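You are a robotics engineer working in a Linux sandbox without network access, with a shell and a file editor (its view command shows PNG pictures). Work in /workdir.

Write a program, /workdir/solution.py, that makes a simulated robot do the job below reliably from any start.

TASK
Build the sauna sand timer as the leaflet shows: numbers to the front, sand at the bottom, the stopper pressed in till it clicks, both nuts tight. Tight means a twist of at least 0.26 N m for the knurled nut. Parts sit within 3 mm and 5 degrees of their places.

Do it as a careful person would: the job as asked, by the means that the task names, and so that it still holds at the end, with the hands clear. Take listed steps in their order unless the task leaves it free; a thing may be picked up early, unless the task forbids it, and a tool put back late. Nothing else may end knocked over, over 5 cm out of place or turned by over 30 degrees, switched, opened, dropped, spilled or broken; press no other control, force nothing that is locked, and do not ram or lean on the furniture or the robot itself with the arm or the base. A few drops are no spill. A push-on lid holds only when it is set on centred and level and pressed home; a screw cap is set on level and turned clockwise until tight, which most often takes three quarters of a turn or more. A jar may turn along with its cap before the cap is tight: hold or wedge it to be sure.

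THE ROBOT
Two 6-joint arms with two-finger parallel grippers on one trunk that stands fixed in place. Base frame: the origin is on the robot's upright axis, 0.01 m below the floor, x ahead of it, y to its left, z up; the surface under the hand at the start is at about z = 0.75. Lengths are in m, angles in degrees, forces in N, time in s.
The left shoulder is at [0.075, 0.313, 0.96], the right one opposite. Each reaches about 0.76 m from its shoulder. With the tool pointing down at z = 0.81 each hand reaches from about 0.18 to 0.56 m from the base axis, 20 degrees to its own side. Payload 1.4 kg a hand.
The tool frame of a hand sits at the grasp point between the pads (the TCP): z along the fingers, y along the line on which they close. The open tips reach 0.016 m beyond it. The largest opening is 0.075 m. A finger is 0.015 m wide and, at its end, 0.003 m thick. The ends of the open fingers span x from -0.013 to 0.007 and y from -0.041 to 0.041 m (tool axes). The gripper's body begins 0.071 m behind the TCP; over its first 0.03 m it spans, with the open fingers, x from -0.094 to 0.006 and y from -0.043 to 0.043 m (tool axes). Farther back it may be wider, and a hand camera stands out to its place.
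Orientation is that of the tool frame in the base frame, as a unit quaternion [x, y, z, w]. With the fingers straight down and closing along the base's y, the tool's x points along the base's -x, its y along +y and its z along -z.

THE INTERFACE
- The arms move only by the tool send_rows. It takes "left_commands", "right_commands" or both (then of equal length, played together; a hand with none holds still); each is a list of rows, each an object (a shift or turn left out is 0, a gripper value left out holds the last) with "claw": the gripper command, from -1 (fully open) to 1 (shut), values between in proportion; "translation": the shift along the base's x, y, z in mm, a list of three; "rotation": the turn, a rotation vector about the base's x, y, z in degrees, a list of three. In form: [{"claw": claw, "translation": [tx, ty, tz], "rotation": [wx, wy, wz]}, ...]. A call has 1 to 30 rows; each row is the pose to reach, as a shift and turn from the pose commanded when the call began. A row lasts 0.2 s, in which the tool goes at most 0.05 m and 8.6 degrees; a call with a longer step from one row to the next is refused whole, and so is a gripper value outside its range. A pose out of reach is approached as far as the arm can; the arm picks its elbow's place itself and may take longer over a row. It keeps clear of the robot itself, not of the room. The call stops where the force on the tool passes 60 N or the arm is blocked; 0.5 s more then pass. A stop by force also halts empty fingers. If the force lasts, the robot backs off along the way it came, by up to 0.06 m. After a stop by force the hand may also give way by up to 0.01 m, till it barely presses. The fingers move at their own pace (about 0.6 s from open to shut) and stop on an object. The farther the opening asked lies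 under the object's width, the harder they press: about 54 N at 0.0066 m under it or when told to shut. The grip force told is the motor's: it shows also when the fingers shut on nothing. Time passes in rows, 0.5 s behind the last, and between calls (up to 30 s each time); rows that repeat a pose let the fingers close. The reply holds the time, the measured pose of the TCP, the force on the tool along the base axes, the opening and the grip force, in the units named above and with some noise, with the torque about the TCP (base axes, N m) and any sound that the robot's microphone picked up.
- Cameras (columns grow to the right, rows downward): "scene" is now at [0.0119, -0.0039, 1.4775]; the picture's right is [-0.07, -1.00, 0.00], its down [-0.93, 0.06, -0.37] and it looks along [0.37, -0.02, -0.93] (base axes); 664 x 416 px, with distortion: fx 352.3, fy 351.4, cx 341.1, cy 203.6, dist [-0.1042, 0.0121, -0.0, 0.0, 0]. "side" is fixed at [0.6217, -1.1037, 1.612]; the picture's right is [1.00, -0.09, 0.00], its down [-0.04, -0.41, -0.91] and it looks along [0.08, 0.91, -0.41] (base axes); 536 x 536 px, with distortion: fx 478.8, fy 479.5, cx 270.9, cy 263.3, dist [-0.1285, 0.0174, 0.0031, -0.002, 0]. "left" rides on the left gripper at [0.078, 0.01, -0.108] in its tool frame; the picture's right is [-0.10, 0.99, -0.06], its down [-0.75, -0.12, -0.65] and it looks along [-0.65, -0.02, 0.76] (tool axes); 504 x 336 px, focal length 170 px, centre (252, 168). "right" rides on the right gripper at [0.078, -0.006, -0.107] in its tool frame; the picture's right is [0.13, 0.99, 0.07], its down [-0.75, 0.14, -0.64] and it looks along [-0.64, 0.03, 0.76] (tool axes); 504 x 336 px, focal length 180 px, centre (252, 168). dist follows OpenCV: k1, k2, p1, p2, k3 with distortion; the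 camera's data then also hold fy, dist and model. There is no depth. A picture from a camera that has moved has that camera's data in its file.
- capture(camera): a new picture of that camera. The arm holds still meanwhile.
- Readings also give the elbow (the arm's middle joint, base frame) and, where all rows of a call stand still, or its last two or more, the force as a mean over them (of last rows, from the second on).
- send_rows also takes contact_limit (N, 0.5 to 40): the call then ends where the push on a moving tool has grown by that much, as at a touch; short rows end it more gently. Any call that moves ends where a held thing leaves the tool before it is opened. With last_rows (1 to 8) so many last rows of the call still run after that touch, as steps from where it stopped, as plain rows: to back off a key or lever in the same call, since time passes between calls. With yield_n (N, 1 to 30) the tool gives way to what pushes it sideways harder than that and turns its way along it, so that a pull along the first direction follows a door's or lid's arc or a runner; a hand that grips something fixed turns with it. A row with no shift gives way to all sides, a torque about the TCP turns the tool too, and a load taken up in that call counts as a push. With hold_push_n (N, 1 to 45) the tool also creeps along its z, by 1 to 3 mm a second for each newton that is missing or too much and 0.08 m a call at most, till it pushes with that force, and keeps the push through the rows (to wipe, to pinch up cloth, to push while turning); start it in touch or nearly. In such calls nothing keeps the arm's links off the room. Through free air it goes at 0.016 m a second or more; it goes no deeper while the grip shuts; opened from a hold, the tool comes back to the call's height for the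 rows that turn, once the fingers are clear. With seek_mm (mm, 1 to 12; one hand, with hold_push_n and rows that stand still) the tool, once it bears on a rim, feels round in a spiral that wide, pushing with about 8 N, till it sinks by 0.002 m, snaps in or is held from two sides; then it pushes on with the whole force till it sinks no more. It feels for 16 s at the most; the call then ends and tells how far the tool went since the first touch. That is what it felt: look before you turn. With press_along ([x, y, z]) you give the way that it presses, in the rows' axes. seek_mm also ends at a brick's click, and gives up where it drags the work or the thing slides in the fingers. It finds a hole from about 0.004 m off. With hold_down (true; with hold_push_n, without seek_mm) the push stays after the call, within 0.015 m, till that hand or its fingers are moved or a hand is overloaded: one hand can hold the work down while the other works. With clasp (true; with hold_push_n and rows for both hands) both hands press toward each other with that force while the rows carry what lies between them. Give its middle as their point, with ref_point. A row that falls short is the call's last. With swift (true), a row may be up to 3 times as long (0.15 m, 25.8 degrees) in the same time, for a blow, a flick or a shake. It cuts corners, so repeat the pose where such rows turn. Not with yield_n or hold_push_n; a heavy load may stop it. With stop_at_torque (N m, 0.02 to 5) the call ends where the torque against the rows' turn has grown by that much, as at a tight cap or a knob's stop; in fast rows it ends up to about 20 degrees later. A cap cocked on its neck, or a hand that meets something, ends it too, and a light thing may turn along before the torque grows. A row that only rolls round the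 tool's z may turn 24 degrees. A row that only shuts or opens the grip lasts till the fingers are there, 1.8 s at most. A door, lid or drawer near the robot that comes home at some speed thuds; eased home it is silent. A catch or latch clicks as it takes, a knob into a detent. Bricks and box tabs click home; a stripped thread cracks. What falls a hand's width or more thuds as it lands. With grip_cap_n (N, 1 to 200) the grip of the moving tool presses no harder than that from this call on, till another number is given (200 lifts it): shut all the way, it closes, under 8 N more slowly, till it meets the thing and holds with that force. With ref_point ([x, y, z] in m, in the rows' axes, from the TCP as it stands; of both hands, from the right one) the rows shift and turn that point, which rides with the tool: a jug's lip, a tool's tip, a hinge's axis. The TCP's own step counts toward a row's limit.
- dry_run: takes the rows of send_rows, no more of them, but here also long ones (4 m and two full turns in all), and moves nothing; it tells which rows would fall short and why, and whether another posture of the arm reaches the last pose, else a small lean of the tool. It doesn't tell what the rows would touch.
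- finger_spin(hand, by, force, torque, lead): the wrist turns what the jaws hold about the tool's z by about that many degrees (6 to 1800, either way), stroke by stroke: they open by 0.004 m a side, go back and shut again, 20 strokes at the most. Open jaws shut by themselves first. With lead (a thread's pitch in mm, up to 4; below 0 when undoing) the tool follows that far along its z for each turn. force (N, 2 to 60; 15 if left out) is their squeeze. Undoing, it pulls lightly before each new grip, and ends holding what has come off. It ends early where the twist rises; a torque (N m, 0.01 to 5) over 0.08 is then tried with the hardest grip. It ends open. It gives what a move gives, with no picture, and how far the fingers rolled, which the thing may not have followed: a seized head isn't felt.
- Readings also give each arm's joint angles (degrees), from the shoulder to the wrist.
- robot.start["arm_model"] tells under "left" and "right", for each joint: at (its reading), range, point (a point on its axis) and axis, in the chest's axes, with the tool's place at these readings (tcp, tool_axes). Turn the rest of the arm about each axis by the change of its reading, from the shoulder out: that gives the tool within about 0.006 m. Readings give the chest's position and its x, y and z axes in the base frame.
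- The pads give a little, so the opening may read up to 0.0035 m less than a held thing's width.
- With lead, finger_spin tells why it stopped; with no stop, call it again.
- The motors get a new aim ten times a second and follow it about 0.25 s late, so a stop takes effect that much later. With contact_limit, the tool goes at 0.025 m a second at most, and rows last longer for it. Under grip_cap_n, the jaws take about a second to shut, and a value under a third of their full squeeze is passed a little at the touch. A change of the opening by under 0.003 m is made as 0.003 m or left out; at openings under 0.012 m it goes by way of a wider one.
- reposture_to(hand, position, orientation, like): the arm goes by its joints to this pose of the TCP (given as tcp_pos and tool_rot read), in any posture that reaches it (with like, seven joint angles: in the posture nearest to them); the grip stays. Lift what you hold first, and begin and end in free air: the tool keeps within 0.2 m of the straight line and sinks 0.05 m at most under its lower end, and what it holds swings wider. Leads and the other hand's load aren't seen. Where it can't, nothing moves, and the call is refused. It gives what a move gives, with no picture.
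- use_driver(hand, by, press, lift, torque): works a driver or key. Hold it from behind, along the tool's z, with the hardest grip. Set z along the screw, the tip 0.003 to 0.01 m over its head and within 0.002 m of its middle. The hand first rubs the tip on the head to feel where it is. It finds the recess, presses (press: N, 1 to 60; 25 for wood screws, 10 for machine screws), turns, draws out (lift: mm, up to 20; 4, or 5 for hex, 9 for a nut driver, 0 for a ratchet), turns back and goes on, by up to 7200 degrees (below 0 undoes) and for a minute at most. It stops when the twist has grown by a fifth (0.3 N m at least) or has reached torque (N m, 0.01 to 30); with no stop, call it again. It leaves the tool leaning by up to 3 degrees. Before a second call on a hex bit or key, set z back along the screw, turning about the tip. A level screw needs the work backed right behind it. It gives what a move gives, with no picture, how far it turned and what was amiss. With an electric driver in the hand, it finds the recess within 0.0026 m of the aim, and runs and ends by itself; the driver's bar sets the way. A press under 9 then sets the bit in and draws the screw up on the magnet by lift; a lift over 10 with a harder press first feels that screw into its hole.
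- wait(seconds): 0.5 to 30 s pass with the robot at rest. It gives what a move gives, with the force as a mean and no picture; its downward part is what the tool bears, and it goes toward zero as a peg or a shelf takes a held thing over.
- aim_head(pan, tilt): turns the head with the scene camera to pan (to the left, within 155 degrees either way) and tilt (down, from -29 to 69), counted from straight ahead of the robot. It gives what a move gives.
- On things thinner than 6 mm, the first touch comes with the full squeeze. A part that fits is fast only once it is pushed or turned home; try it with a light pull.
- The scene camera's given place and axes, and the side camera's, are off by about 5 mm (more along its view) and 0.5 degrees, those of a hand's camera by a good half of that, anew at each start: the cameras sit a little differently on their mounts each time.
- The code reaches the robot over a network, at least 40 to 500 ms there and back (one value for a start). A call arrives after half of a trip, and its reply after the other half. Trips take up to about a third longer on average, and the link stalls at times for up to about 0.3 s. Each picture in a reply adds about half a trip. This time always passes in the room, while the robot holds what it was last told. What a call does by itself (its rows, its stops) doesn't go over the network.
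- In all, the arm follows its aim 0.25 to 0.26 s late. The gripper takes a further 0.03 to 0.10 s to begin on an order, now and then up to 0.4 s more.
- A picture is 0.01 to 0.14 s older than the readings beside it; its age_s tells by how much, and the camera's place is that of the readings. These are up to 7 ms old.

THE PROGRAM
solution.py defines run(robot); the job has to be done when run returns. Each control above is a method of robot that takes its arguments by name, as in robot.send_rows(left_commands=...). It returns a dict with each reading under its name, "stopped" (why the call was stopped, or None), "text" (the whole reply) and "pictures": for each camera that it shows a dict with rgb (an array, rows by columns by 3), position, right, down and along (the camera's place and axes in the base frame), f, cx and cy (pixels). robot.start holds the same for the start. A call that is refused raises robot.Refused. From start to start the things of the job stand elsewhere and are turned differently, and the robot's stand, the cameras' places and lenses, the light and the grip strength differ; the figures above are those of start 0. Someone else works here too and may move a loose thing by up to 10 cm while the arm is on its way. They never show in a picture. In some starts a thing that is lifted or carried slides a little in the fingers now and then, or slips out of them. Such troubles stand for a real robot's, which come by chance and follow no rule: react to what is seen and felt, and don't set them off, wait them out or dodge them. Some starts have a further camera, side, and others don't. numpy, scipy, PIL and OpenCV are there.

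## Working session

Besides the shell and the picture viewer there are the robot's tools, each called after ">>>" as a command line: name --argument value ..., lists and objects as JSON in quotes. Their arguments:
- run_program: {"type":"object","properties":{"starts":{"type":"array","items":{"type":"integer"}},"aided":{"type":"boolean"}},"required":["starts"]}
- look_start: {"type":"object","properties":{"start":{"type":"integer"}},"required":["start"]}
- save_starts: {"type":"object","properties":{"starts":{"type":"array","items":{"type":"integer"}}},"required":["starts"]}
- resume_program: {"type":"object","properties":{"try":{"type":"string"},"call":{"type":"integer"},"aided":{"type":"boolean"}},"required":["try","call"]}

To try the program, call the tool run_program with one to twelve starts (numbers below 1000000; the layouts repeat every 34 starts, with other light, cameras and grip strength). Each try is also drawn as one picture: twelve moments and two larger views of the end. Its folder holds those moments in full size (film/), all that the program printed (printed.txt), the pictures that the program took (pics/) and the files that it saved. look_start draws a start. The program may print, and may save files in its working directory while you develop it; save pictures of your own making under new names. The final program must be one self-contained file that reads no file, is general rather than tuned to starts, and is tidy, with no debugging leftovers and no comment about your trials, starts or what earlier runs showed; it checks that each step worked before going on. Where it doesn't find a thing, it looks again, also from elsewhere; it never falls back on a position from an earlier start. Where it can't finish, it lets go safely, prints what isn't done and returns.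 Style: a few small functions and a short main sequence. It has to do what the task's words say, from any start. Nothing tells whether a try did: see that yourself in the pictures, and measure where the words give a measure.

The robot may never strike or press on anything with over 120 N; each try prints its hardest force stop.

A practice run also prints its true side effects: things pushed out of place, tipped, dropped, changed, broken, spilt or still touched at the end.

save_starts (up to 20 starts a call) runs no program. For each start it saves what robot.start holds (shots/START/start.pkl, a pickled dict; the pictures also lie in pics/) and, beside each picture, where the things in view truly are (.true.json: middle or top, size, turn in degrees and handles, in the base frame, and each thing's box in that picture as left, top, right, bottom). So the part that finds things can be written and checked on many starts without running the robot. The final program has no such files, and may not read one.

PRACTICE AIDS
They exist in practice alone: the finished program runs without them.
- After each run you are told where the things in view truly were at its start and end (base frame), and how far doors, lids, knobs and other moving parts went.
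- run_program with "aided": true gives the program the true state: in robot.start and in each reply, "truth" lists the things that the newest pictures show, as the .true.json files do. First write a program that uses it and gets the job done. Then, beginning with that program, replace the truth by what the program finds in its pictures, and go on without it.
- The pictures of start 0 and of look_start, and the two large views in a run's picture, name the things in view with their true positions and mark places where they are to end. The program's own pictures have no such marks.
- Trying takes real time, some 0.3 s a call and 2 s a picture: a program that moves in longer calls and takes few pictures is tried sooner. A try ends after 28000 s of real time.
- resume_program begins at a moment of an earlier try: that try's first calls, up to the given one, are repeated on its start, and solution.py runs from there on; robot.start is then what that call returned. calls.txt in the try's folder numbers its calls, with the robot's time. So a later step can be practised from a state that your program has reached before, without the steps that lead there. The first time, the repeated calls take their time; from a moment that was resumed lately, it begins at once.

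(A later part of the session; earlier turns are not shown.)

```bash
cd /workdir && cat src/55_find.py src/60_room.py src/65_rig.py
```

```text
# ---------------------------------------------------------------- finding things in pictures

# Red over green, blue over green and brightness, as logarithms and against the mat: mean and spread.
COLOURS = {
    "scale": ((0.28, -0.3, 0.1), (0.16, 0.33, 0.6)),
    "glass": ((0.62, -0.3, -0.2), (0.18, 0.3, 0.5)),
    "spindle": ((0.35, -0.5, 0.1), (0.12, 0.3, 0.5)),
    "crossbar": ((0.45, -0.27, -0.3), (0.15, 0.2, 0.5)),
    "stopper": ((0.13, 0.02, -0.95), (0.1, 0.12, 0.45)),
    "washer": ((0.11, 0.0, 0.5), (0.07, 0.1, 0.45)),
    "nut": ((0.3, -0.85, 0.0), (0.12, 0.3, 0.5)),
}
# How well the outline of a part matches at the least where it really is.
CLEAR = {"scale": 0.4, "glass": 0.22, "spindle": 0.4, "crossbar": 0.45, "stopper": 0.55, "washer": 0.45,
         "nut": 0.45, "base": 0.45}


def kind(name):
    return name.split()[0]


def grid(half_x, half_y, step):
    x, y = (np.arange(-(half // step), half // step + 1) * step for half in (half_x, half_y))
    return np.stack(np.meshgrid(x, y, [0.0]), -1).reshape(-1, 3)


def shown(model, picture, name, points):
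    """The pixels of those points, given in a thing's frame, that the picture shows."""
    camera, points = model.camera_frame(picture)[0], carry(model.where(name), points)
    seen = carry(inverse(camera), points)
    uv = picture.project(seen)
    return uv[picture.shows(uv) & (seen[:, 2] > 0) & ~model.hidden(camera[:3, 3], points)]


def edge_lengths(model, pictures, name):
    """How much of a thing's outline the pictures bear out, and how much of it should show."""
    found = expected = 0
    for o in model.outlines(pictures, [name]):
        shares = 1 / np.exp(-0.5 * ((o.uv[:, None] - o.uv) ** 2).sum(2) / 1.5 ** 2).sum(1)
        found, expected = found + shares @ o.picture.match(o.uv, o.normals), expected + shares.sum()
    return found, expected


def sighting(model, pictures, name):
    """How well a thing's edges show where it is thought to be; NaN if it is out of sight."""
    found, expected = edge_lengths(model, pictures, name)
    return found / expected if expected > 4 else np.nan


def is_seen(model, pictures, name):
    return sighting(model, pictures, name) > CLEAR[kind(name)]


def find_mat(model, picture):
    """A camera's first fit, which may start far off: by the mat's colour, then by its edges."""
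    rough, step = model.copy(), 0
    for blurs in ((14, 8, 4, 2), (6, 4, 2, 1.5), (4, 3, 2, 1.5)):
        step = step + rough.search([picture], ["mat"], Picture.mat_edge, blurs)
        rough.shift(model.values, step)
        rough.spread = rough.spread / 5
    names = [name for name in KIT if name in model.values]
    model.fit([picture], names, step=step + rough.search([picture], names))


def align(model, picture, unsure=()):
    """Fits the model to all that the picture shows, but for things that are no longer there."""
    names = [name for name in KIT if name in model.values and name not in unsure]
    names += [name for name, (hand, _) in FINGERS.items() if hand == picture.camera]
    step, trial = model.search([picture], names), model.copy()
    trial.shift(model.values, step)
    there = [o.name for o in trial.outlines([picture], names) if picture.match(o.uv, o.normals, 1.0).mean() > 0.15]
    if there:
        model.fit([picture], there, step=step)
    mat = shown(model, picture, "board", grid(0.32, 0.135, 0.015))
    if len(mat) > 50:
        model.mat_tint[picture.camera] = np.median(sample(picture.tint, mat), 0)


def refit(model, pictures, name, doubts):
    """A copy of the model with a thing that may have shifted by so much fitted anew."""
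    trial = model.copy()
    trial.unsettle(name, doubts)
    trial.fit(pictures, [name], step=trial.search(pictures, [name]))
    return trial


def likeness(model, picture, name):
    """Per pixel, from 0 to 1, how like the part's colour it is, where no other thing accounts for that."""
    mean, spread = np.array(COLOURS[kind(name)], np.float32)
    like = np.exp(-0.5 * (((picture.tint - model.mat_tint[picture.camera] - mean) / spread) ** 2).sum(2))
    unexplained, camera = np.ones_like(like), inverse(model.camera_frame(picture)[0])
    for other in set(KIT) & set(model.values) - {name, "board"}:
        T = camera @ model.where(other)
        for corners, _ in KIT[other].solids:
            seen = carry(T, corners * model.size)
            if seen[:, 2].min() > 0.03:
                cv2.fillConvexPoly(unexplained, cv2.convexHull(picture.project(seen).round().astype(np.int32)), 0.3)
    return like * unexplained


def resting_poses(name, fallen=False):
    """The ways in which a part can rest on the mat."""
    shape = KIT[name]
    yaws = [turn(2, a * DEG) for a in range(-88, 272, 8)]
    if not fallen:
        return yaws[:23] if name in ("scale", "crossbar") else [np.eye(4)]
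    lying = pose((0, shape.middle[2], shape.points[:, 1].max())) @ turn(0, np.pi / 2)
    return [pose(2 * shape.middle) @ turn(0, np.pi)] + [yaw @ lying for yaw in yaws]


def candidates(model, picture, name, rests, near, within):
    """The poses on the board near a point that suit the part's colour and outline, the best first."""
    shape, size, like = KIT[name], model.size, likeness(model, picture, name)
    board = inverse(model.camera_frame(picture)[0]) @ model.where("board")
    filling = shape.filling[np.random.default_rng(0).permutation(len(shape.filling))[:20]] * size
    tiles, shifts, found = grid(within + 0.016, within + 0.016, 0.032), grid(0.0165, 0.0165, 0.002), []
    for tile in tiles[np.linalg.norm(tiles, axis=1) < within + 0.022] + near:
        uv = picture.project(carry(board, tile + shifts + UP * carry(rests[0], filling)[:, 2].mean()))
        if (sample(like, uv) * picture.shows(uv) > 0.3).sum() < 10:
            continue
        for rest in rests:
            T, moves = board @ pose(tile) @ rest, (shifts @ board[:3, :3].T)[:, None]
            colour = sample(like, picture.project(carry(T, filling) + moves)).mean(1)
            kept = np.flatnonzero(colour > 0.2)
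            outline = model.outline(picture, name, T, most=60) if len(kept) else None
            if outline and len(outline.uv) > 8:
                uv = picture.project(carry(T, outline.points * size) + moves[kept])
                scores = (picture.match(uv, outline.normals, 0.7) * picture.shows(uv)).mean(1) + colour[kept] / 2
                best = kept[scores.argmax()]
                found.append((scores.max(), colour[best], pose(tile + shifts[best]) @ rest))
    return [(colour, T) for _, colour, T in sorted(found, key=lambda f: -f[0])]


def locate(model, picture, name, near, within, fallen=False):
    """Looks for a part within some distance of a point of the board. Says if it was found."""
    trials = []
    for colour, T in candidates(model, picture, name, resting_poses(name, fallen), near, within)[:6]:
        trial = model.copy()
        trial.put(name, T, np.zeros(6), "board")
        trial.unsettle(name, doubt(3, 1, 1, 5) if fallen else RESTING_DOUBT.get(kind(name), doubt(3, 0.1, 0.1, 0)))
        trial.fit([picture], [name], (1.4, 1.0, 0.7))
        if is_seen(trial, [picture], name):
            trials.append((sighting(trial, [picture], name) + colour / 2, trial))
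    if trials:
        model.adopt(max(trials, key=lambda t: t[0])[1])
    return bool(trials)


RESTING_DOUBT = {"scale": doubt(3, 1, 2, 5), "glass": doubt(3, 1, 0.5, 0), "crossbar": doubt(3, 2, 3, 5),
                 "washer": doubt(3, 0.5, 0.5, 0)}


# ---------------------------------------------------------------- reach and room

ARM_RADIUS = 0.05
HANDS_APART = 0.03
PLAYS = (0.016, 0.008, 0.024)


def ease(model, hand, T):
    """From 0 at the edge of the arm's reach to 1 well inside it; below 0 out of reach."""
    joints, spare = model.joints_for(hand, T)
    slack = np.minimum(joints - JOINT_LOW, JOINT_HIGH - joints) - np.array([4, 4, 4, 4, 15, 4]) * DEG
    return min(1.0, (spare - 0.006) / 0.04, slack.min() / (12 * DEG))


def hand_pieces(opening):
    return [(PALM, np.eye(4)), (CAMERA, np.eye(4))] + [(FINGER[s], pose((0, s * opening / 2, 0))) for s in (1, -1)]


def bones(model, hand, T):
    """Points along the middle of the forearm and wrist."""
    elbow, forearm_end, wrist = arm_frames(hand, model.joints_for(hand, T)[0])[1][2:5]
    return np.vstack([np.linspace(elbow, forearm_end, 9), np.linspace(forearm_end, wrist, 4)])


class Room:
    """All that a hand could run into, as points."""

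    def __init__(self, model, hand, ignore=()):
        self.model, self.hand, self.floor = model, hand, model.where("board")[2, 3]
        names = [n for n in KIT if n in model.values and n not in ignore and model.parents[n] != hand]
        clouds = [carry(model.where(n), KIT[n].cloud * model.size) for n in names]
        clouds.append(carry(model.where("board"), LEAFLET.cloud))
        self.points = np.vstack(clouds)
        self.padding, self.tree = np.zeros(len(self.points)), KDTree(self.points)
        if OTHER[hand] not in ignore:
            self.add_hand(model.where(OTHER[hand]), model.opening[OTHER[hand]])

    def add_hand(self, T, opening):
        skin = bones(self.model, OTHER[self.hand], T)[:, None] + np.vstack([np.eye(3), -np.eye(3)]) * ARM_RADIUS
        self.points = np.vstack([self.points, *skin, *(carry(T @ at, s.cloud) for s, at in hand_pieces(opening))])
        self.padding = np.append(self.padding, np.full(len(self.points) - len(self.padding), HANDS_APART))
        self.tree = KDTree(self.points)

    def gap(self, T, opening, load=None):
        """The room round the hand at this pose, up to 30 mm. A load is a part's name and its pose in the hand."""
        points = carry(inverse(T), self.points)
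        distances, nearest = self.tree.query(bones(self.model, self.hand, T), distance_upper_bound=0.12)
        gap = min(0.03, (distances - self.padding.take(nearest, mode="clip")).min() - ARM_RADIUS)
        for shape, at in hand_pieces(opening):
            spare = 0.0 if shape in FINGER.values() else 0.006
            local = points - at[:3, 3]
            near = beyond(shape.bounds, local) - self.padding < gap + spare
            gap = min(gap, carry(T @ at, shape.corners)[:, 2].min() - self.floor - spare,
                      (shape.gaps(local[near]) - self.padding[near]).min(initial=1) - spare)
        if load:
            local = carry(inverse(load[1]), points) / self.model.size
            gap = min(gap, beyond(KIT[load[0]].bounds, local).min(),
                      carry(T @ load[1], KIT[load[0]].cloud)[:, 2].min() - self.floor)
        return gap

    def best_opening(self, T, width):
        """The most room that fingers can have which are open round some width, and their opening for it."""
        best = (-1.0, width)
        for opening in np.minimum(np.add(PLAYS, width), FULL_OPENING):
            best = max(best, (self.gap(T, opening), opening))
            if not -0.01 < best[0] < 0.007:
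                break
        return best


# ---------------------------------------------------------------- moving and looking

SAG = 0.006
EMPTY = 0.0015
STIFFNESS = np.array([80, 78, 80, 14, 10, 10])
FRICTION_BAND = np.array([0, 2.0, 1.3, 1.3, 0, 0]) * DEG
PARKED = {hand: tool_pose((0.3, 0.53 * SIDE[hand], 1.0), 30 * SIDE[hand] * DEG, 70 * DEG) for hand in HANDS}


def line(A, B, step):
    """Poses from A to B, without A, a step or four degrees apart."""
    length = max(np.linalg.norm((B - A)[:3, 3]) / step, np.linalg.norm(turn_between(A, B)) / (4 * DEG))
    return [between(A, B, share) for share in np.linspace(0, 1, int(length) + 2)[1:]]


class Rig:
    """The robot together with the model. All poses are true ones, not the readings."""

    def __init__(self, robot):
        self.robot, self.model, self.told = robot, Model(), {}
        self.take_in(robot.start)
        self.aim = dict(self.told)
        self.parked = set()

    def take_in(self, reply):
        self.reply = reply
        for hand in HANDS:
            axes = Rotation.from_quat(reply[hand + "_tool_rot"]).as_matrix()
            self.told[hand] = pose(reply[hand + "_tcp_pos"], axes)
            self.model.read(hand, self.told[hand], reply[hand + "_gripper_width"])

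    def force(self, hand):
        return np.array(self.reply[hand + "_ft_force"])

    def twist(self, hand, name):
        """The torque with which a part resists being turned clockwise."""
        lever = (self.model.where(hand) - self.model.where(name))[:3, 3]
        return self.reply[hand + "_ft_torque"][2] + np.cross(lever, self.force(hand))[2]

    def leaning(self, hand, point):
        """How far each joint has to be told to go on for the hand to press straight down on a point with 1 N."""
        joints = self.model.joints[hand] + self.model.joint_errors(hand)
        (_, points, axes), root = arm_frames(hand, joints), self.model.root_error(hand)
        return -np.cross(axes @ root[:3, :3].T, point - carry(root, points))[:, 2] / STIFFNESS

    def load(self, hand):
        """The part in a hand and its pose there, if any."""
        return next(((n, self.model.values[n]) for n in KIT if self.model.parents.get(n) == hand), None)

    def picture(self, camera):
        picture = Picture(camera, self.robot.capture(camera=camera)["pictures"][camera])
        if camera in HANDS and camera + " lens" not in self.model.values:
            self.model.put(camera + " lens", inverse(self.told[camera]) @ picture.told_pose,
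                           doubt(2.5, 3.5, 0.35, 0.35), camera)
        return picture

    def look(self, *cameras, unsure=()):
        self.take_in(self.robot.wait(seconds=0.5))
        pictures = [self.picture(camera) for camera in cameras]
        for picture in pictures:
            align(self.model, picture, unsure)
        return pictures

    def send(self, hand, aims, claw=None, **options):
        """Sends poses as rows, with more rows between those that lie too far apart."""
        poses = []
        for A, B in zip([self.aim[hand]] + aims, aims):
            count = int(max(np.linalg.norm((B - A)[:3, 3]) / 0.048, np.linalg.norm(turn_between(A, B)) / (8.2 * DEG)))
            poses += [between(A, B, share) for share in np.linspace(0, 1, count + 2)[1:]]
        poses = [pose(T[:3, 3].round(4), T[:3, :3]) for T in poses]
        for first in range(0, len(poses), 20):
            chunk, start = poses[first:first + 20], self.aim[hand]
            rows = [{"translation": ((T - start)[:3, 3] / MM).tolist(),
                     "rotation": (turn_between(start, T) / DEG).tolist(),
                     **({} if claw is None else {"claw": claw})} for T in chunk]
            self.take_in(self.robot.send_rows(**{hand + "_commands": rows}, **options))
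            self.aim[hand] = chunk[-1]
            if self.reply["stopped"] or "out of reach" in self.reply["text"]:
                self.aim[hand] = self.told[hand]
                raise Trouble(self.reply["stopped"] or f"the {hand} hand fell short")

    def drive(self, hand, path, **options):
        self.parked.discard(hand)
        self.send(hand, [arm_frames(hand, joints)[0] for joints in path], **options)

    def follow(self, hand, poses, **options):
        path, spares = zip(*(self.model.joints_for(hand, T) for T in poses))
        if min(spares) < 0.002 or np.any((path < JOINT_LOW + 1.5 * DEG) | (path > JOINT_HIGH - 1.5 * DEG)):
            raise Trouble(f"the {hand} hand can't reach there")
        self.drive(hand, path, **options)

    def command(self, hand):
        """Where the hand would be if it had no friction and touched nothing."""
        return self.model.hand_at(hand, joint_angles(hand, self.aim[hand])[0])

    def lag(self, hand):
        return (self.model.where(hand) - self.command(hand))[2, 3]

    def slide(self, hand, T, step=0.01):
        self.follow(hand, line(self.command(hand), T, step))

    def corrected(self, hand, tip, shift, twist):
        """The command that shifts a frame which rides with the hand, and turns the hand about it."""
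        start = self.command(hand) @ tip
        return pose(start[:3, 3] + shift, Rotation.from_rotvec(twist).as_matrix() @ start[:3, :3]) @ inverse(tip)

    def turned(self, hand, at, angle):
        """The command that turns the hand clockwise about the upright through a pose."""
        centre = pose(at[:3, 3] + (self.command(hand) - self.model.where(hand))[:3, 3])
        return centre @ turn(2, -angle) @ inverse(centre) @ self.command(hand)

    def nudge(self, hand, tip, shift, twist=(0, 0, 0)):
        start, end = self.command(hand), self.corrected(hand, tip, shift, twist)
        shares = np.linspace(0, 1, 2 + int(np.sqrt(np.linalg.norm(shift) / (0.7 * MM))))[1:]
        self.follow(hand, [between(start, end, np.sin(share * np.pi / 2)) for share in shares] + [end])

    def hop(self, hand, tip, shift, twist=(0, 0, 0)):
        """Shifts by way of a higher point, so that the joints' friction is as on a steady way down."""
        end = self.corrected(hand, tip, shift, twist)
        start, low, high = (self.model.joints_for(hand, T)[0] for T in (self.command(hand), end, lifted(end, 0.012)))
        top = high + np.tanh((high - low) / (0.35 * DEG)) * FRICTION_BAND
        path = [start + top - low, (start - low) / 2 + top, top, (top + high) / 2]
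        path += [low + share * (high - low) for share in (0.95, 0.7, 0.47, 0.3, 0.17, 0.07, 0, 0)]
        self.follow(hand, [self.model.hand_at(hand, joints) for joints in path])

    def settle(self, hand, tip, goal, within=1.2 * MM):
        """Brings a frame that rides with the hand down onto a pose, in ever smaller steps.

        Friction lets the arm run true only while none of its big joints turns back, so the last
        corrections are made outward as it sinks, and sideways by the wrist alone.
        """
        for count in range(20):
            now = self.model.where(hand) @ tip
            miss, twist = (goal - now)[:3, 3], turn_between(now, goal)
            _, points, axes = arm_frames(hand, self.model.joints[hand])
            outward, swing = np.cross(axes[1], UP), np.cross(axes[4], now[:3, 3] - points[4])
            out, aside = np.linalg.solve(np.column_stack([outward, unit(swing)])[:2], miss[:2])
            drop = (0.3 * MM - 0.55 * miss[2]) * (miss[2] < -1 * MM)
            say('   settle', out / MM, aside / MM, miss[2] / MM, twist / DEG, self.lag(hand) / MM)
            if miss[2] > 2.5 * MM or abs(out) > 1.5 * within + 0.7 * drop or abs(aside) > 3 * MM + drop:
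                self.hop(hand, tip, miss + 5 * MM * UP, twist)
            elif drop > 5 * MM:
                self.nudge(hand, tip, np.append(0.7 * miss[:2], -drop), 0.7 * twist)
            elif drop or abs(aside) > within:
                angle = np.sign(aside) * max(0.7 * abs(aside), 0.6 * MM) / np.linalg.norm(swing)
                angle *= abs(aside) > 0.7 * within
                shift = np.clip(0.7 * out, -0.35 * drop, 0.35 * drop) * outward + angle * swing - drop * UP
                self.nudge(hand, tip, shift, angle * axes[4])
            else:
                return count == 0

    def route(self, hand, T, height):
        """A way through the joints to a pose, that rises to a height in between and eases round its corners."""
        stops, path = [self.model.joints[hand]], []
        for end in (self.model.where(hand), T):
            joints = self.model.joints_for(hand, lifted(end, max(0, height - end[2, 3])))[0]
            stops.append(joints.clip(JOINT_LOW + np.array([4, 4, 30, 4, 4, 4]) * DEG, JOINT_HIGH - 4 * DEG))
        stops.append(self.model.joints_for(hand, T)[0])
        for a, b in zip(stops, stops[1:]):
            A, B = arm_frames(hand, a)[0], arm_frames(hand, b)[0]
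            length = max(np.linalg.norm((B - A)[:3, 3]) / 0.03, np.abs(b - a).max() / (7 * DEG))
            shares = (1 - np.cos(np.linspace(0, np.pi, int(length + 2 * min(1, length) + 1.99))[1:])) / 2
            path += [a + share * (b - a) for share in shares]
        return path or stops[-1:]

    def travel(self, hand, T):
        """Goes to a pose by the lowest way that keeps clear of everything."""
        model, room, load = self.model, Room(self.model, hand), self.load(hand)

        def gap(at):
            return room.gap(lifted(at, -SAG), model.opening[hand], load)

        ends, routes = [(end[:3, 3], gap(end)) for end in (model.where(hand), T)], []
        for height in room.floor + np.arange(0.05, 0.4, 0.04):
            path = self.route(hand, T, height)
            steps = np.linspace([model.joints[hand]] + path[:-1], path, 3, endpoint=False).reshape(-1, 6)
            poses = [model.hand_at(hand, joints) for joints in steps]
            gaps = np.array([gap(at) for at in poses])
            wanted = [min(0.022, *(least - 0.003 + 0.3 * np.linalg.norm(at[:3, 3] - end) for end, least in ends))
                      for at in poses]
            if gaps.min() > min(0.006, *(least - 0.003 for _, least in ends)):
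                routes.append((np.maximum(wanted - gaps, 0).sum(), path))
                if routes[-1][0] < 0.003:
                    break
        if not routes:
            raise Trouble(f"the {hand} hand has no clear way")
        self.drive(hand, min(routes, key=lambda route: route[0])[1])

    def park(self, hand):
        if hand not in self.parked:
            self.travel(hand, PARKED[hand])
            self.parked.add(hand)

    def seek(self, hand, reach):
        """Feels round for the hole under the held part."""
        self.take_in(self.robot.send_rows(**{hand + "_commands": [{}] * 3}, hold_push_n=4, seek_mm=reach / MM,
                                          press_along=[0, 0, -1]))
        self.aim[hand] = self.told[hand]

    def open(self, hand, opening):
        if abs(opening - self.model.opening[hand]) > 3 * MM:
            self.send(hand, [self.aim[hand]], claw=max(-1.0, 1 - 2 * opening / FULL_OPENING))

    def shut(self, hand, squeeze):
        self.send(hand, [self.aim[hand]], claw=1.0, grip_cap_n=squeeze)
```

```bash
cd /workdir && cat src/70_survey.py src/75_plan.py
```

```text
# ---------------------------------------------------------------- the first look round

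# Where on the board the kit keeps each part (mm), and how far from there to look first.
HOMES = {
    "glass": ((*GLASS_HOLDER, 2), 10), "scale": ((*SCALE_HOLDER, 1), 45), "crossbar": ((245, 97, 8), 45),
    "washer 1": ((*WASHER_PEGS[0], 8), 10), "washer 2": ((*WASHER_PEGS[1], 8), 10),
    "spindle 1": ((*SPINDLE_PEGS[1], 0), 45), "spindle 2": ((*SPINDLE_PEGS[0], 0), 45),
    "stopper": ((140, -40, 0), 80), "nut 1": ((260, -85, 0), 110), "nut 2": ((260, -85, 0), 110),
}


def find_board(rig):
    """Finds the board and the base with the head camera, and leaves the head turned to them."""
    for pan, tilt in ((5, 55), (25, 50), (-20, 50), (5, 40)):
        rig.take_in(rig.robot.aim_head(pan=pan, tilt=tilt))
        model, picture = rig.model.copy(), rig.picture("scene")
        ahead = turn(2, pan * DEG) @ pose((0.47, 0, 0.752)) @ turn(2, -np.pi / 2)
        model.put("board", ahead, doubt(80, 8, 0, 10))
        model.put("base", pose(np.array((*JIG, 0)) * MM * model.size), doubt(1.5, 0, 0, 0.5), "board")
        find_mat(model, picture)
        if is_seen(model, [picture], "base"):
            align(model, picture)
            rig.model.adopt(model)
            return picture
    raise Trouble("the kit is nowhere to be seen")


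def calibrate(rig, hand):
    """Learns how a hand and its camera really sit, from a few views of the board."""
    model = rig.model
    for index, (x, y, z, yaw, pitch) in enumerate(((200, -60, 230, 25, 70), (130, -30, 190, 55, 50),
                                                   (240, 0, 180, -5, 60))):
        view = tool_pose(np.array((-x * SIDE[hand], y, z)) * MM, (90 - yaw * SIDE[hand]) * DEG, pitch * DEG)
        rig.travel(hand, model.where("board") @ view)
        picture = rig.picture(hand)
        if index == 0:
            fingers = [name for name in FINGERS if name.startswith(hand)]
            model.fit([picture], fingers, step=model.search([picture], fingers))
            find_mat(model, picture)
        align(model, picture)


def survey(rig):
    for hand in HANDS:
        rig.drive(hand, rig.route(hand, PARKED[hand], PARKED[hand][2, 3]))
    picture = find_board(rig)
    for name, (home, within) in HOMES.items():
        near = np.array(home) * MM * rig.model.size
        if not locate(rig.model, picture, name, near, within * MM):
            rig.model.put(name, pose(near), doubt(2, 0.5, 0.5, 2), "board")
    for hand in ("right", "left"):
        calibrate(rig, hand)


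# ---------------------------------------------------------------- choosing grips and views

# place: the part's foot in the base's frame (mm); rim: the height at which it meets its hole or rod;
# slack: how far above its place it is let go; squeeze: N.
Part = namedtuple("Part", "place rim slack squeeze")
PARTS = {
    "scale": Part((*SLOT, 8), BASE_TOP, 0, 35),
    "glass": Part((*SEAT, 8), BASE_TOP, 0, 20),
    "spindle 1": Part((*RODS[1], 20), ROD_TOP, 1, 25),
    "spindle 2": Part((*RODS[0], 20), ROD_TOP, 1, 25),
    "crossbar": Part((*SEAT, 120), ROD_TOP, 0.5, 40),
    "stopper": Part((*SEAT, 127), 134, 2, 25),
    "washer 1": Part((*RODS[0], 134), ROD_TOP, 4, 20),
    "washer 2": Part((*RODS[1], 134), ROD_TOP, 4, 20),
    "nut 1": Part((*RODS[0], 138.3), ROD_TOP, 8, 25),
    "nut 2": Part((*RODS[1], 138.3), ROD_TOP, 8, 25),
}

# How a part can be pinched: where (mm ahead, aside and up, as the hand comes), its width there,
# and how the hand may be pitched, and is turned and rolled (degrees). The middle pitch is the best.
Hold = namedtuple("Hold", "point width pitches yaw roll", defaults=(0, 0))
ANY, STEEP, SLANT = range(10, 91, 8), range(42, 91, 6), range(30, 55, 4)
HOLDS = {
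    "scale": [Hold((0, 0, 90), 50, ANY, yaw) for yaw in (90, 270)]
             + [Hold((-8, 0, 90), 5, ANY, yaw) for yaw in (0, 180)]
             + [Hold((-7.5, 0, 75), 50, ANY, yaw) for yaw in (90, 270)],
    "glass": [Hold((0, 0, z), 26, ANY) for z in (100, 108, 88)],
    "spindle": [Hold((0, 0, z), 21, ANY) for z in (84, 50)],
    "crossbar": [Hold((x, 0, 11.3), 44, STEEP) for x in (0, -25, 25)]
                + [Hold((-17.8, 2 * side, 8.3), 18, SLANT, 90, 90 * side) for side in (1, -1)],
    "stopper": [Hold((0, 0, 18.5), 34, STEEP)],
    "washer": [Hold((0, 0, z), 24, STEEP) for z in (7, 10)],
    "nut": [Hold((0, 0, 12), 26, STEEP)],
}
PINCH, FINGERTIP = pose((0, 0, 0.008)), pose((0.007, 0, 0.014))

# A hand's pose in the part's frame, and how well it does, from 0 to 1.
Grip = namedtuple("Grip", "score hand width pose")


def place_of(model, name, height=0.0):
    return model.where("base") @ pose(np.array(PARTS[name].place) * MM * model.size + height * UP)


def rim_height(model, name):
    """How far above its place the part meets its hole or rod."""
    return (PARTS[name].rim - PARTS[name].place[2]) * MM * model.size


def way_in(model, name):
    """Where the part is let go, and where it is held for a first look before it goes in."""
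    offset = (0, -0.015, 0.03) if PARTS[name].rim == BASE_TOP else (0, 0, 0.02)
    return [place_of(model, name, PARTS[name].slack * MM),
            place_of(model, name, rim_height(model, name)) @ pose(offset)]


def way_down(at):
    return [at, lifted(at, 0.05)]


def spins_of(name):
    """The turns about its foot that leave a part as good as before."""
    return [turn(2, yaw * DEG) for yaw in range(0, 360, {"scale": 360, "crossbar": 180}.get(name, 15))]


def easiest(room, grips, way, width):
    """The score of the grip that best reaches both ends of a way, and that grip."""
    model, hand, (low, high) = room.model, room.hand, way

    def comfort(grip):
        first = ease(model, hand, low @ grip)
        if first < 0:
            return first
        lean = abs(model.joints_for(hand, low @ grip)[0][4] - np.pi / 2)
        return min(first, ease(model, hand, high @ grip)) * (1 - 0.1 * lean)

    best = (0.0, None)
    for bound, grip in sorted(((comfort(grip), grip) for grip in grips), key=score_of, reverse=True):
        if bound <= best[0]:
            break
        if room.best_opening(low @ grip, width)[0] > 0.3 * MM:
            gap = min(room.best_opening(lifted(low, height) @ grip, width)[0] for height in (0.007, 0.02))
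            best = max(best, (bound * min(1, gap / 0.007), grip), key=score_of)
    return best


def grips_at(model, name, way):
    """For either hand and each hold, the best grip on the part if it stood at the low end of a way."""
    model, grips = model.copy(), []
    model.put(name, way[0], np.zeros(6))
    for room in (Room(model, hand, ignore=HANDS) for hand in HANDS):
        for order, hold in enumerate(HOLDS[kind(name)]):
            point, width = np.array(hold.point) * MM * model.size, hold.width * MM * model.size
            for pitch in hold.pitches:
                T = turn(2, hold.yaw * DEG) @ tool_pose(point, 0, pitch * DEG) @ turn(2, hold.roll * DEG)
                score, T = easiest(room, [spin @ T @ inverse(PINCH) for spin in spins_of(name)], way, width)
                liking = 1 - 0.03 * order - 0.3 * abs(pitch - np.mean(hold.pitches)) / np.ptp(hold.pitches)
                grips.append(Grip(score * liking, room.hand, width, T))
    return grips


def best_of_both(taking, leaving):
    """The grip that does best both for taking a part and for leaving it."""
    scores = np.minimum([grip.score for grip in taking], [grip.score for grip in leaving])
    return taking[scores.argmax()]._replace(score=scores.max())


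def stopovers(model, name):
    """Free spots on the mat for the part: how well it gets on from each, its pose and its grips there."""
    room, spots = Room(model, "left", ignore=(*HANDS, name)), []
    yaws = range(0, 360 // len(spins_of(name)), 30)
    for x, yaw in itertools.product(np.linspace(-0.14, 0.14, 5), yaws):
        poses = (model.where("board") @ pose((x, y, 0)) @ turn(2, yaw * DEG) for y in (-0.09, -0.06))
        free = (at for at in poses if room.tree.query(carry(at, KIT[name].cloud))[0].min() > 0.02)
        spots += [(at, grips_at(model, name, way_down(at))) for at in itertools.islice(free, 1)]
    last = grips_at(model, name, way_in(model, name))
    onward = [(best_of_both(grips, last).score, at, grips) for at, grips in spots]
    return [(max(score, *(0.3 * min(s, best_of_both(grips, g).score) for s, _, g in onward)), at, grips)
            for score, at, grips in onward]


def choose_grip(model, name):
    """A grip that takes the part to its place, or else to a spot where it can be gripped anew."""
    first = grips_at(model, name, way_down(model.where(name)))
    options = [best_of_both(first, grips_at(model, name, way_in(model, name)))]
    if options[0].score < 0.25:
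        for onward, _, grips in stopovers(model, name):
            grip = best_of_both(first, grips)
            options.append(grip._replace(score=0.35 * min(grip.score, onward)))
    grip = max(options, key=score_of)
    say('grip', name, grip.hand, grip.score, options[0].score, grip.width / MM, np.arcsin(-grip.pose[2, 2]) / DEG)
    if grip.score <= 0:
        raise Trouble(f"no hand can take the {name} to its place")
    return grip


def best_spin(model, name, way):
    """How well the held part can be left at the low end of a way, and how it is best turned for that."""
    hand, held = model.parents[name], model.values[name]
    score, grip = easiest(Room(model, hand, ignore=HANDS), [spin @ inverse(held) for spin in spins_of(name)],
                          [lifted(way[0], 0.002), way[1]], model.opening[hand])
    return score, grip @ held if score else None


def choose_stopover(model, name):
    options = [(0.0, None)]
    for onward, at, _ in stopovers(model, name):
        score, spin = best_spin(model, name, way_down(at))
        if score:
            options.append((min(score, onward) + 0.05 * (score + onward), at @ spin))
    score, at = max(options, key=score_of)
    if not score:
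        raise Trouble(f"there is no spot to stand the {name} on")
    return at


def steepest_pose(model, point):
    """The hand whose shut fingers can point down on a point most steeply, and its pose."""
    rooms, spot = [Room(model, hand, ignore=HANDS) for hand in HANDS], pose(point)
    for pitch in range(74, 10, -4):
        poses = [tool_pose((0, 0, 0), yaw * DEG, pitch * DEG) @ inverse(FINGERTIP) for yaw in range(-90, 91, 5)]
        score, T, hand = max(((*easiest(room, poses, [lifted(spot, 0.004), lifted(spot, 0.02)], 0), room.hand)
                              for room in rooms), key=score_of)
        if score > 0.5:
            return hand, spot @ T
    raise Trouble("no hand reaches there")


def view_pose(model, hand, targets, along, works=()):
    """A pose from which the hand's camera sees the targets along a line, clear of the other hand's work."""
    model, room, worker = model.copy(), Room(model, hand), OTHER[hand]
    for T in works:
        room.add_hand(T, model.opening[worker] + max(PLAYS))
        model.joints[worker] = model.joints_for(worker, T)[0]
    focus, lens, views = np.mean(targets, 0), model.values[hand + " lens"][:3, 3], []
    for yaw, slope, distance, aside, above in itertools.product(
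            np.arange(-100, 101, 15) * DEG, (12 * DEG, 32 * DEG), (0.14, 0.17, 0.21, 0.27),
            (-33 * DEG, 0, 33 * DEG), (5 * DEG, 22 * DEG)):
        eye = focus - distance * tool_pose(focus, yaw, slope)[:3, 2]
        T = tool_pose(eye, yaw + aside, slope + 40 * DEG - above) @ pose(-lens)
        views.append((abs(unit(along[:2]) @ (np.cos(yaw), np.sin(yaw))) / distance, eye, T))
    best = (0.0, None)
    for bound, eye, T in sorted(views, key=score_of, reverse=True):
        if bound <= best[0]:
            break
        if ease(model, hand, T) > 0.2 and room.gap(T, model.opening[hand]) > 0.025:
            model.joints[hand] = model.joints_for(hand, T)[0]
            best = max(best, (bound * np.mean(~model.hidden(eye, targets, ignore=KIT)) ** 2, T), key=score_of)
    return best


def longest_stroke(model, name):
    """The hand that can turn a nut farthest in one go, and its poses from the nut's foot, clockwise."""
    place, strokes = pose(place_of(model, name)[:3, 3]), []
    for hand, pitch in itertools.product(HANDS, range(82, 10, -8)):
        room = Room(model, hand, ignore=(*HANDS, name))
        poses = [tool_pose(UP * 0.0115, yaw * DEG, pitch * DEG) @ inverse(PINCH) for yaw in range(180, -181, -6)]
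        for free, run in itertools.groupby(poses, key=lambda T: ease(model, hand, lifted(place, 0.02) @ T) > 0.3
                                           and room.gap(place @ T, NUT_OPENING) > 0.003):
            run = list(run)
            strokes.append((free * (len(run) - 1) * np.sqrt(pitch), hand, run))
    score, hand, stroke = max(strokes, key=score_of)
    if not score:
        raise Trouble(f"no hand can turn {name}")
    return hand, stroke


NUT_OPENING = 0.046
```

```bash
cd /workdir && cat src/80_steps.py src/85_finish.py
```

```text
# ---------------------------------------------------------------- taking parts

SLIP = np.array([4 * MM, 0.5 * MM, 4 * MM, 3 * DEG, 8 * DEG, 2 * DEG])
NUDGED = doubt(0.5, 0, 0, 0.4)


def confirm(rig, pictures, name, doubts):
    """Says if the part is about where it is thought to be, and follows it if it has shifted."""
    model = rig.model
    trial = refit(model, pictures, name, doubts)
    before, after = (edge_lengths(m, pictures, name)[0] for m in (model, trial))
    say('sight', name, sighting(model, pictures, name), sighting(trial, pictures, name), before, after)
    if after > 1.15 * before + 1 and is_seen(trial, pictures, name):
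        say('SHIFTED', name, (trial.values[name] - model.values[name])[:3, 3] / MM, turn_between(model.values[name], trial.values[name]) / DEG)
        model.adopt(trial)
    return is_seen(model, pictures, name)


def on_mat(model, name):
    """The point of the board under a part."""
    return model.where(name, "board")[:3, 3] * (1, 1, 0)


def take_stock(rig):
    """Looks over the mat with the hands out of the way, and follows loose parts that were moved."""
    model = rig.model
    for hand in HANDS:
        rig.park(hand)
    pictures = rig.look("scene")
    for name in PARTS:
        if model.parents[name] == "board" and sighting(model, pictures, name) < 0.6 * CLEAR[kind(name)]:
            say('missing', name, sighting(model, pictures, name))
            locate(model, pictures[0], name, on_mat(model, name), 0.12)


def search_for(rig, name):
    """Looks for a part with the hands' cameras: where it was last, and then all over the mat."""
    model = rig.model
    for near in (on_mat(model, name), *grid(0.25, 0, 0.25)):
        hand, T = steepest_pose(model, carry(model.where("board"), near * (1, 0.5, 0) + (0, -0.05, 0.19)))
        rig.park(OTHER[hand])
        rig.travel(hand, T)
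        pictures = rig.look(hand, unsure=[name])
        if confirm(rig, pictures, name, doubt(5, 0.5, 0.5, 3)) or any(
                locate(model, pictures[0], name, near, 0.18, fallen) for fallen in (False, True)):
            return
    raise Trouble(f"the {name} is nowhere to be seen")


def print_on_scale(model, picture):
    """Which face of the scale the picture shows (1 for the front), and how clearly it bears print."""
    T = inverse(model.camera_frame(picture)[0]) @ model.where("scale")
    side = -np.sign(inverse(T)[1, 3])
    face = (grid(21, 28, 1)[:, [0, 2, 1]] + (0, -2.5 * side, 52)).reshape(57, 43, 3) * MM * model.size
    shade = sample(picture.tint[..., 2], picture.project(carry(T, face)))
    return side, np.percentile(cv2.morphologyEx(shade, cv2.MORPH_BLACKHAT, np.ones((11, 1))), 90)


def read_scale(rig):
    """Looks at a face of the scale from close by, to tell its front from its back."""
    model, at = rig.model, rig.model.where("scale")
    targets, along = carry(at, KIT["scale"].corners), at[:3, 1] + (0.01, 0, 0)
    score, T, hand = max(((*view_pose(model, hand, targets, along), hand) for hand in HANDS), key=score_of)
    if not score:
        raise Trouble("the scale's face can't be seen")
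    rig.park(OTHER[hand])
    rig.travel(hand, T)
    pictures = rig.look(hand)
    if not confirm(rig, pictures, "scale", doubt(5, 0.5, 2, 8)):
        raise Missing("the scale is no longer there")
    side, marks = print_on_scale(model, pictures[0])
    say('marks', side, marks)
    if (marks > 0.12) != (side > 0):
        model.turn_round("scale")


def look_in_hand(rig, name, cameras, unrest=0.06):
    """Sees how the held part lies in the fingers now."""
    model = rig.model
    model.unsettle(name, SLIP * unrest)
    pictures = rig.look(*cameras)
    if model.opening[model.parents[name]] < EMPTY:
        raise Missing(f"the {name} has slipped out")
    return confirm(rig, pictures, name, SLIP)


def clearing_height(model, name, T):
    """How far the hand has to rise from T till its fingertips are well above the part."""
    return max(0.02, carry(model.where(name), KIT[name].cloud * model.size)[:, 2].max() + 0.035 - T[2, 3])


def take(rig, name):
    model, grip = rig.model, choose_grip(rig.model, name)
    hand = grip.hand

    def goal(height):
        return lifted(model.where(name) @ grip.pose, height)

    def open_for(height):
        rig.open(hand, Room(model, hand).best_opening(goal(height), grip.width)[1])

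    rig.park(OTHER[hand])
    open_for(0.008)
    rig.travel(hand, goal(clearing_height(model, name, goal(0))))
    for height in (0.008, 0):
        if not confirm(rig, rig.look(hand), name, doubt(5, 0.5, 0.5, 3)):
            raise Missing(f"the {name} is no longer there")
        open_for(height)
        rig.settle(hand, PINCH, goal(height) @ PINCH, 1.2 * MM + height / 4)
        say('off', (model.where(hand) - goal(height))[:3, 3] / MM, model.opening[hand] / MM)
    rig.shut(hand, PARTS[name].squeeze)
    say('width', grip.width / MM, model.opening[hand] / MM, rig.reply[hand + '_finger_force'])
    if model.opening[hand] < EMPTY or abs(model.opening[hand] + 1 * MM - grip.width) > 4 * MM:
        raise Missing(f"the fingers missed the {name}")
    model.hang(name, hand)
    model.unsettle(name, doubt(1, 0, 0, 0))
    rig.slide(hand, lifted(model.where(hand), 0.04), 0.005)
    look_in_hand(rig, name, [hand], 0.2)


# ---------------------------------------------------------------- putting parts down

def watch(rig, name, poses):
    """Brings the free hand's camera beside the held part's poses, if it can. Gives the cameras to look with."""
    model, hand = rig.model, rig.model.parents[name]
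    works = [at @ inverse(model.values[name]) for at in poses]
    targets = carry(poses[-1], np.vstack([circle(12, z, sides=6) for z in (-8, 2, 8)]) * MM)
    along = np.cross(UP, (poses[-1] - works[-1] @ model.values[hand + " lens"])[:3, 3])
    score, T = view_pose(model, OTHER[hand], targets, along, works)
    say('view', score)
    if score:
        with contextlib.suppress(Trouble):
            rig.travel(OTHER[hand], T)
            return [hand, OTHER[hand]]
    rig.park(OTHER[hand])
    return [hand]


def hover(rig, name, cameras, level, heights):
    """Brings the held part down over a pose, looking as it goes. `level` gives that pose at a height."""
    model, hand = rig.model, rig.model.parents[name]
    look_in_hand(rig, name, cameras, 0.15)
    rig.settle(hand, model.values[name], level(0.01), 1.5 * MM)
    for height in heights:
        look_in_hand(rig, name, cameras)
        say('held', model.values[name][:3, 3] / MM, (inverse(level(0)) @ model.where(name))[:3, 3] / MM, turn_between(level(0), model.where(name)) / DEG)
        if rig.settle(hand, model.values[name], level(height), 0.6 * MM) and height == heights[-1]:
            break


def lower(rig, name, goal, stride):
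    """Lowers the held part to a pose. Says if it got there, or met something on the way."""
    model, hand, held_back = rig.model, rig.model.parents[name], 0
    while held_back < 5 * MM:
        miss = (goal - model.where(name))[:3, 3]
        say('   lower', miss / MM, rig.lag(hand) / MM, rig.force(hand))
        if miss[2] > -1.2 * MM:
            return True
        drop = min(stride, max(2 * MM, -0.6 * miss[2]))
        rig.nudge(hand, model.values[name], np.append(0.5 * miss[:2] * (drop > 5 * MM), -drop))
        sunk = (goal - model.where(name))[2, 3] - miss[2]
        held_back = 0 if sunk > 0.6 * drop else held_back + drop - sunk
    say('STUCK', (inverse(model.where('base'))[:3, :3] @ (model.where(name) - goal)[:3, 3]) / MM, rig.force(hand))
    return False


def work_in(rig, name, goal, stride):
    """Lowers the held part, and feels round for the way in if it meets a rim. Says if it got to the pose."""
    if not lower(rig, name, goal, stride) and (rig.model.where(name) - goal)[2, 3] > 2 * MM:
        rig.seek(rig.model.parents[name], 2.5 * MM)
        say('SOUGHT', (rig.model.where(name) - goal)[:3, 3] / MM)
    return (rig.model.where(name) - goal)[2, 3] < 2 * MM


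def start_thread(rig, name):
    """Sets the held nut on its rod and turns it a little. Says if it then holds against a light pull."""
    model, hand = rig.model, rig.model.parents[name]
    lower(rig, name, place_of(model, name), 2 * MM)
    turns = (rig.turned(hand, model.where(name), angle * DEG) for angle in range(4, 61, 4))
    rig.follow(hand, [rig.command(hand), *itertools.takewhile(lambda T: ease(model, hand, T) > 0, turns)])
    height = model.where(name)[2, 3]
    for rise in (0.012, 0.004, 0.004, 0.004):
        rig.nudge(hand, PINCH, rise * UP)
        say('pull', (model.where(name)[2, 3] - height) / MM, rig.force(hand))
        if rig.force(hand)[2] < -4:
            break
    return model.where(name)[2, 3] < height + 0.005


def let_go(rig, name, parent):
    model, hand = rig.model, rig.model.parents[name]
    model.hang(name, parent)
    room, width = Room(model, hand), model.opening[hand]
    rig.open(hand, room.best_opening(model.where(hand), width)[1])
    rig.slide(hand, lifted(model.where(hand), 0.01 + clearing_height(model, name, model.where(hand))), 0.006)


def set_down(rig, name):
    """Stands the held part on the mat, where it can be gripped in another way."""
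    model, hand, at = rig.model, rig.model.parents[name], choose_stopover(rig.model, name)
    spot = inverse(model.where("board")) @ at
    say('spot', spot[:3, 3] / MM, heading(spot) / DEG)
    rig.park(OTHER[hand])
    rig.travel(hand, lifted(at, 0.03) @ inverse(model.values[name]))
    cameras = watch(rig, name, [at])
    hover(rig, name, cameras, lambda height: lifted(model.where("board") @ spot, height), (0.004, 0.0005, 0.0005))
    let_go(rig, name, "board")
    model.put(name, pose(on_mat(model, name)) @ turn(2, heading(model.values[name])), doubt(1, 0.1, 0.1, 1), "board")
    if not confirm(rig, rig.look(*cameras), name, doubt(4, 0.2, 0.2, 4)):
        raise Missing(f"the {name} did not stay standing")


def insert(rig, name, spin):
    model, hand, rim = rig.model, rig.model.parents[name], rim_height(rig.model, name)

    def level(height):
        return place_of(model, name, rim + height) @ spin

    def enters():
        if kind(name) == "nut":
            return start_thread(rig, name)
        return (lower if PARTS[name].rim == ROD_TOP else work_in)(rig, name, level(-0.0045), 3 * MM)

    rig.park(OTHER[hand])
    rig.travel(hand, way_in(model, name)[1] @ spin @ inverse(model.values[name]))
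    for _ in range(6):
        cameras = watch(rig, name, [level(-rim), level(0)]) if _ == 0 else cameras
        hover(rig, name, cameras, level, (0.005, 0.003, 0.003, 0.003))
        if kind(name) == "nut":
            rig.park(OTHER[hand])
            cameras = [hand]
        if enters():
            break
        rig.slide(hand, level(0.025) @ inverse(model.values[name]), 0.005)
        model.loosen("base", NUDGED)
    else:
        raise Trouble(f"the {name} doesn't go in")
    if kind(name) == "nut":
        rig.nudge(hand, PINCH, rig.lag(hand) * UP)
    else:
        look_in_hand(rig, name, cameras)
        if not work_in(rig, name, level(PARTS[name].slack * MM - rim), 25 * MM):
            raise Trouble(f"the {name} doesn't go all the way in")
    let_go(rig, name, "base")
    height = rim if kind(name) == "nut" else 0
    model.put(name, inverse(model.where("base")) @ level(height - rim), doubt(0.5, 1.5, 0.7, 0.3), "base")
    model.loosen("base", NUDGED)
    seen = confirm(rig, rig.look(*cameras), name, doubt(1, 5, 2, 1))
    say('placed', seen, model.values[name][:3, 3] / MM / model.size, model.values[name][:2, 2] / DEG, 'base', model.values['base'][:3, 3] / MM)


def back_off(rig):
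    """Brings both hands up out of the work, and opens those that hold no part."""
    model = rig.model
    for hand in set(HANDS) - rig.parked:
        load = rig.load(hand)
        if load and model.opening[hand] < EMPTY:
            model.hang(load[0], "board")
        with contextlib.suppress(Trouble):
            if not rig.load(hand):
                rig.open(hand, model.opening[hand] + min(PLAYS))
            rig.slide(hand, lifted(model.where(hand), 0.04), 0.005)


def mount(rig, name):
    """Puts a part in its place, by way of the mat if one grip won't do, and tries again after a mishap."""
    model, missing = rig.model, False
    for _ in range(10):
        try:
            if model.parents[name] not in HANDS:
                take_stock(rig)
                if missing:
                    search_for(rig, name)
                if name == "scale":
                    read_scale(rig)
                take(rig, name)
            missing = False
            score, spin = best_spin(model, name, way_in(model, name))
            say('spin', score)
            if score > 0.05:
                return insert(rig, name, spin)
            set_down(rig, name)
        except Trouble as trouble:
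            print(f"Trying again: {trouble}.")
            back_off(rig)
            missing = True
    raise Trouble(f"the {name} could not be put in")


# ---------------------------------------------------------------- pressing and screwing

TIGHT = 0.5


def press_stopper(rig):
    """Presses straight down on the stopper, harder and harder, till it clicks."""
    model = rig.model

    def top():
        return carry(model.where("stopper"), UP * 0.023 * model.size)

    hand, T = steepest_pose(model, top())
    rig.park(OTHER[hand])
    rig.shut(hand, 20)
    rig.travel(hand, lifted(T, 0.02))
    rig.look(hand)
    rig.settle(hand, FINGERTIP, pose(top() + 0.002 * UP, T[:3, :3]))
    joints, leaning = joint_angles(hand, rig.aim[hand])[0], rig.leaning(hand, top())
    say(hand, model.joints[hand] / DEG, leaning / DEG * 10)
    for force in range(3, 55, 3):
        rig.drive(hand, [joints + leaning * f for f in (force - 2, force - 1, force, force)])
        say(' press', force, rig.force(hand), ((model.where(hand) @ FINGERTIP)[:3, 3] - top()) / MM)
        clicked = "snap" in rig.reply["text"] or "click" in rig.reply["text"]
        if clicked:
            break
    say('pressed', force, clicked)
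    rig.drive(hand, [joints + leaning * f for f in (force + 2, force + 3, *range(force + 3, -1, -3))])
    rig.slide(hand, lifted(T, 0.025), 0.005)
    model.loosen("stopper", doubt(0.3, 1.5, 0.5, 0))
    model.loosen("base", NUDGED)
    if not clicked:
        raise Trouble("the stopper did not click")


def wind_up(rig, hand, name, friction):
    """Turns the gripped nut on in small steps. Says if the twist got high enough."""
    rig.shut(hand, 200)
    for _ in range(16):
        T = rig.turned(hand, rig.model.where(name), 3 * DEG)
        if ease(rig.model, hand, T) < 0:
            break
        rig.follow(hand, [T] * 4)
        say(' wind', rig.twist(hand, name), friction, rig.force(hand))
        if rig.twist(hand, name) - friction > TIGHT:
            return True
    return False


def tighten(rig, name):
    """Runs a nut down its rod stroke by stroke, and turns it tight."""
    model, (hand, stroke) = rig.model, longest_stroke(rig.model, name)
    frictions = [0.06]
    say('stroke', hand, len(stroke) * 6, np.arcsin(-stroke[0][2, 2]) / DEG)

    def foot(height=0.0):
        return pose(model.where(name)[:3, 3] + height * UP)

    rig.park(OTHER[hand])
    rig.open(hand, NUT_OPENING)
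    rig.travel(hand, foot(0.025) @ stroke[0])
    for count in range(12 * 60 // len(stroke)):
        if count % 2 == 0:
            seen = confirm(rig, rig.look(hand), name, doubt(0.5, 2, 0.5, 0))
            say(' nut', seen, model.values[name][:3, 3] / MM / model.size)
        rig.settle(hand, PINCH, foot() @ stroke[0] @ PINCH, 1.5 * MM)
        rig.shut(hand, 35)
        offset, tight = pose((inverse(foot() @ stroke[0]) @ model.where(hand))[:3, 3] * (1, 0, 1)), False
        try:
            rig.follow(hand, [foot() @ T @ offset for T in stroke], stop_at_torque=0.2)
            frictions.append(rig.twist(hand, name))
            say(' turned', frictions[-1], rig.force(hand), (model.where(hand) - foot() @ stroke[-1] @ offset)[:3, 3] / MM)
        except Trouble:
            tight = wind_up(rig, hand, name, np.median(frictions))
            say('wound', count, tight, rig.twist(hand, name), np.median(frictions), model.values[name][2, 3] / MM / model.size)
            rig.follow(hand, [model.where(hand)])
        rig.open(hand, NUT_OPENING)
        if tight:
            rig.slide(hand, lifted(model.where(hand), 0.035), 0.006)
            return
        reached = np.argmin([np.linalg.norm(turn_between(T, model.where(hand))) for T in stroke])
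        rig.follow(hand, [foot(0.007) @ T for T in stroke[reached::-1]])
        model.loosen(name, doubt(0, 0.7, 0, 0))
        model.loosen("base", NUDGED)
    raise Trouble(f"{name} did not get tight")
```

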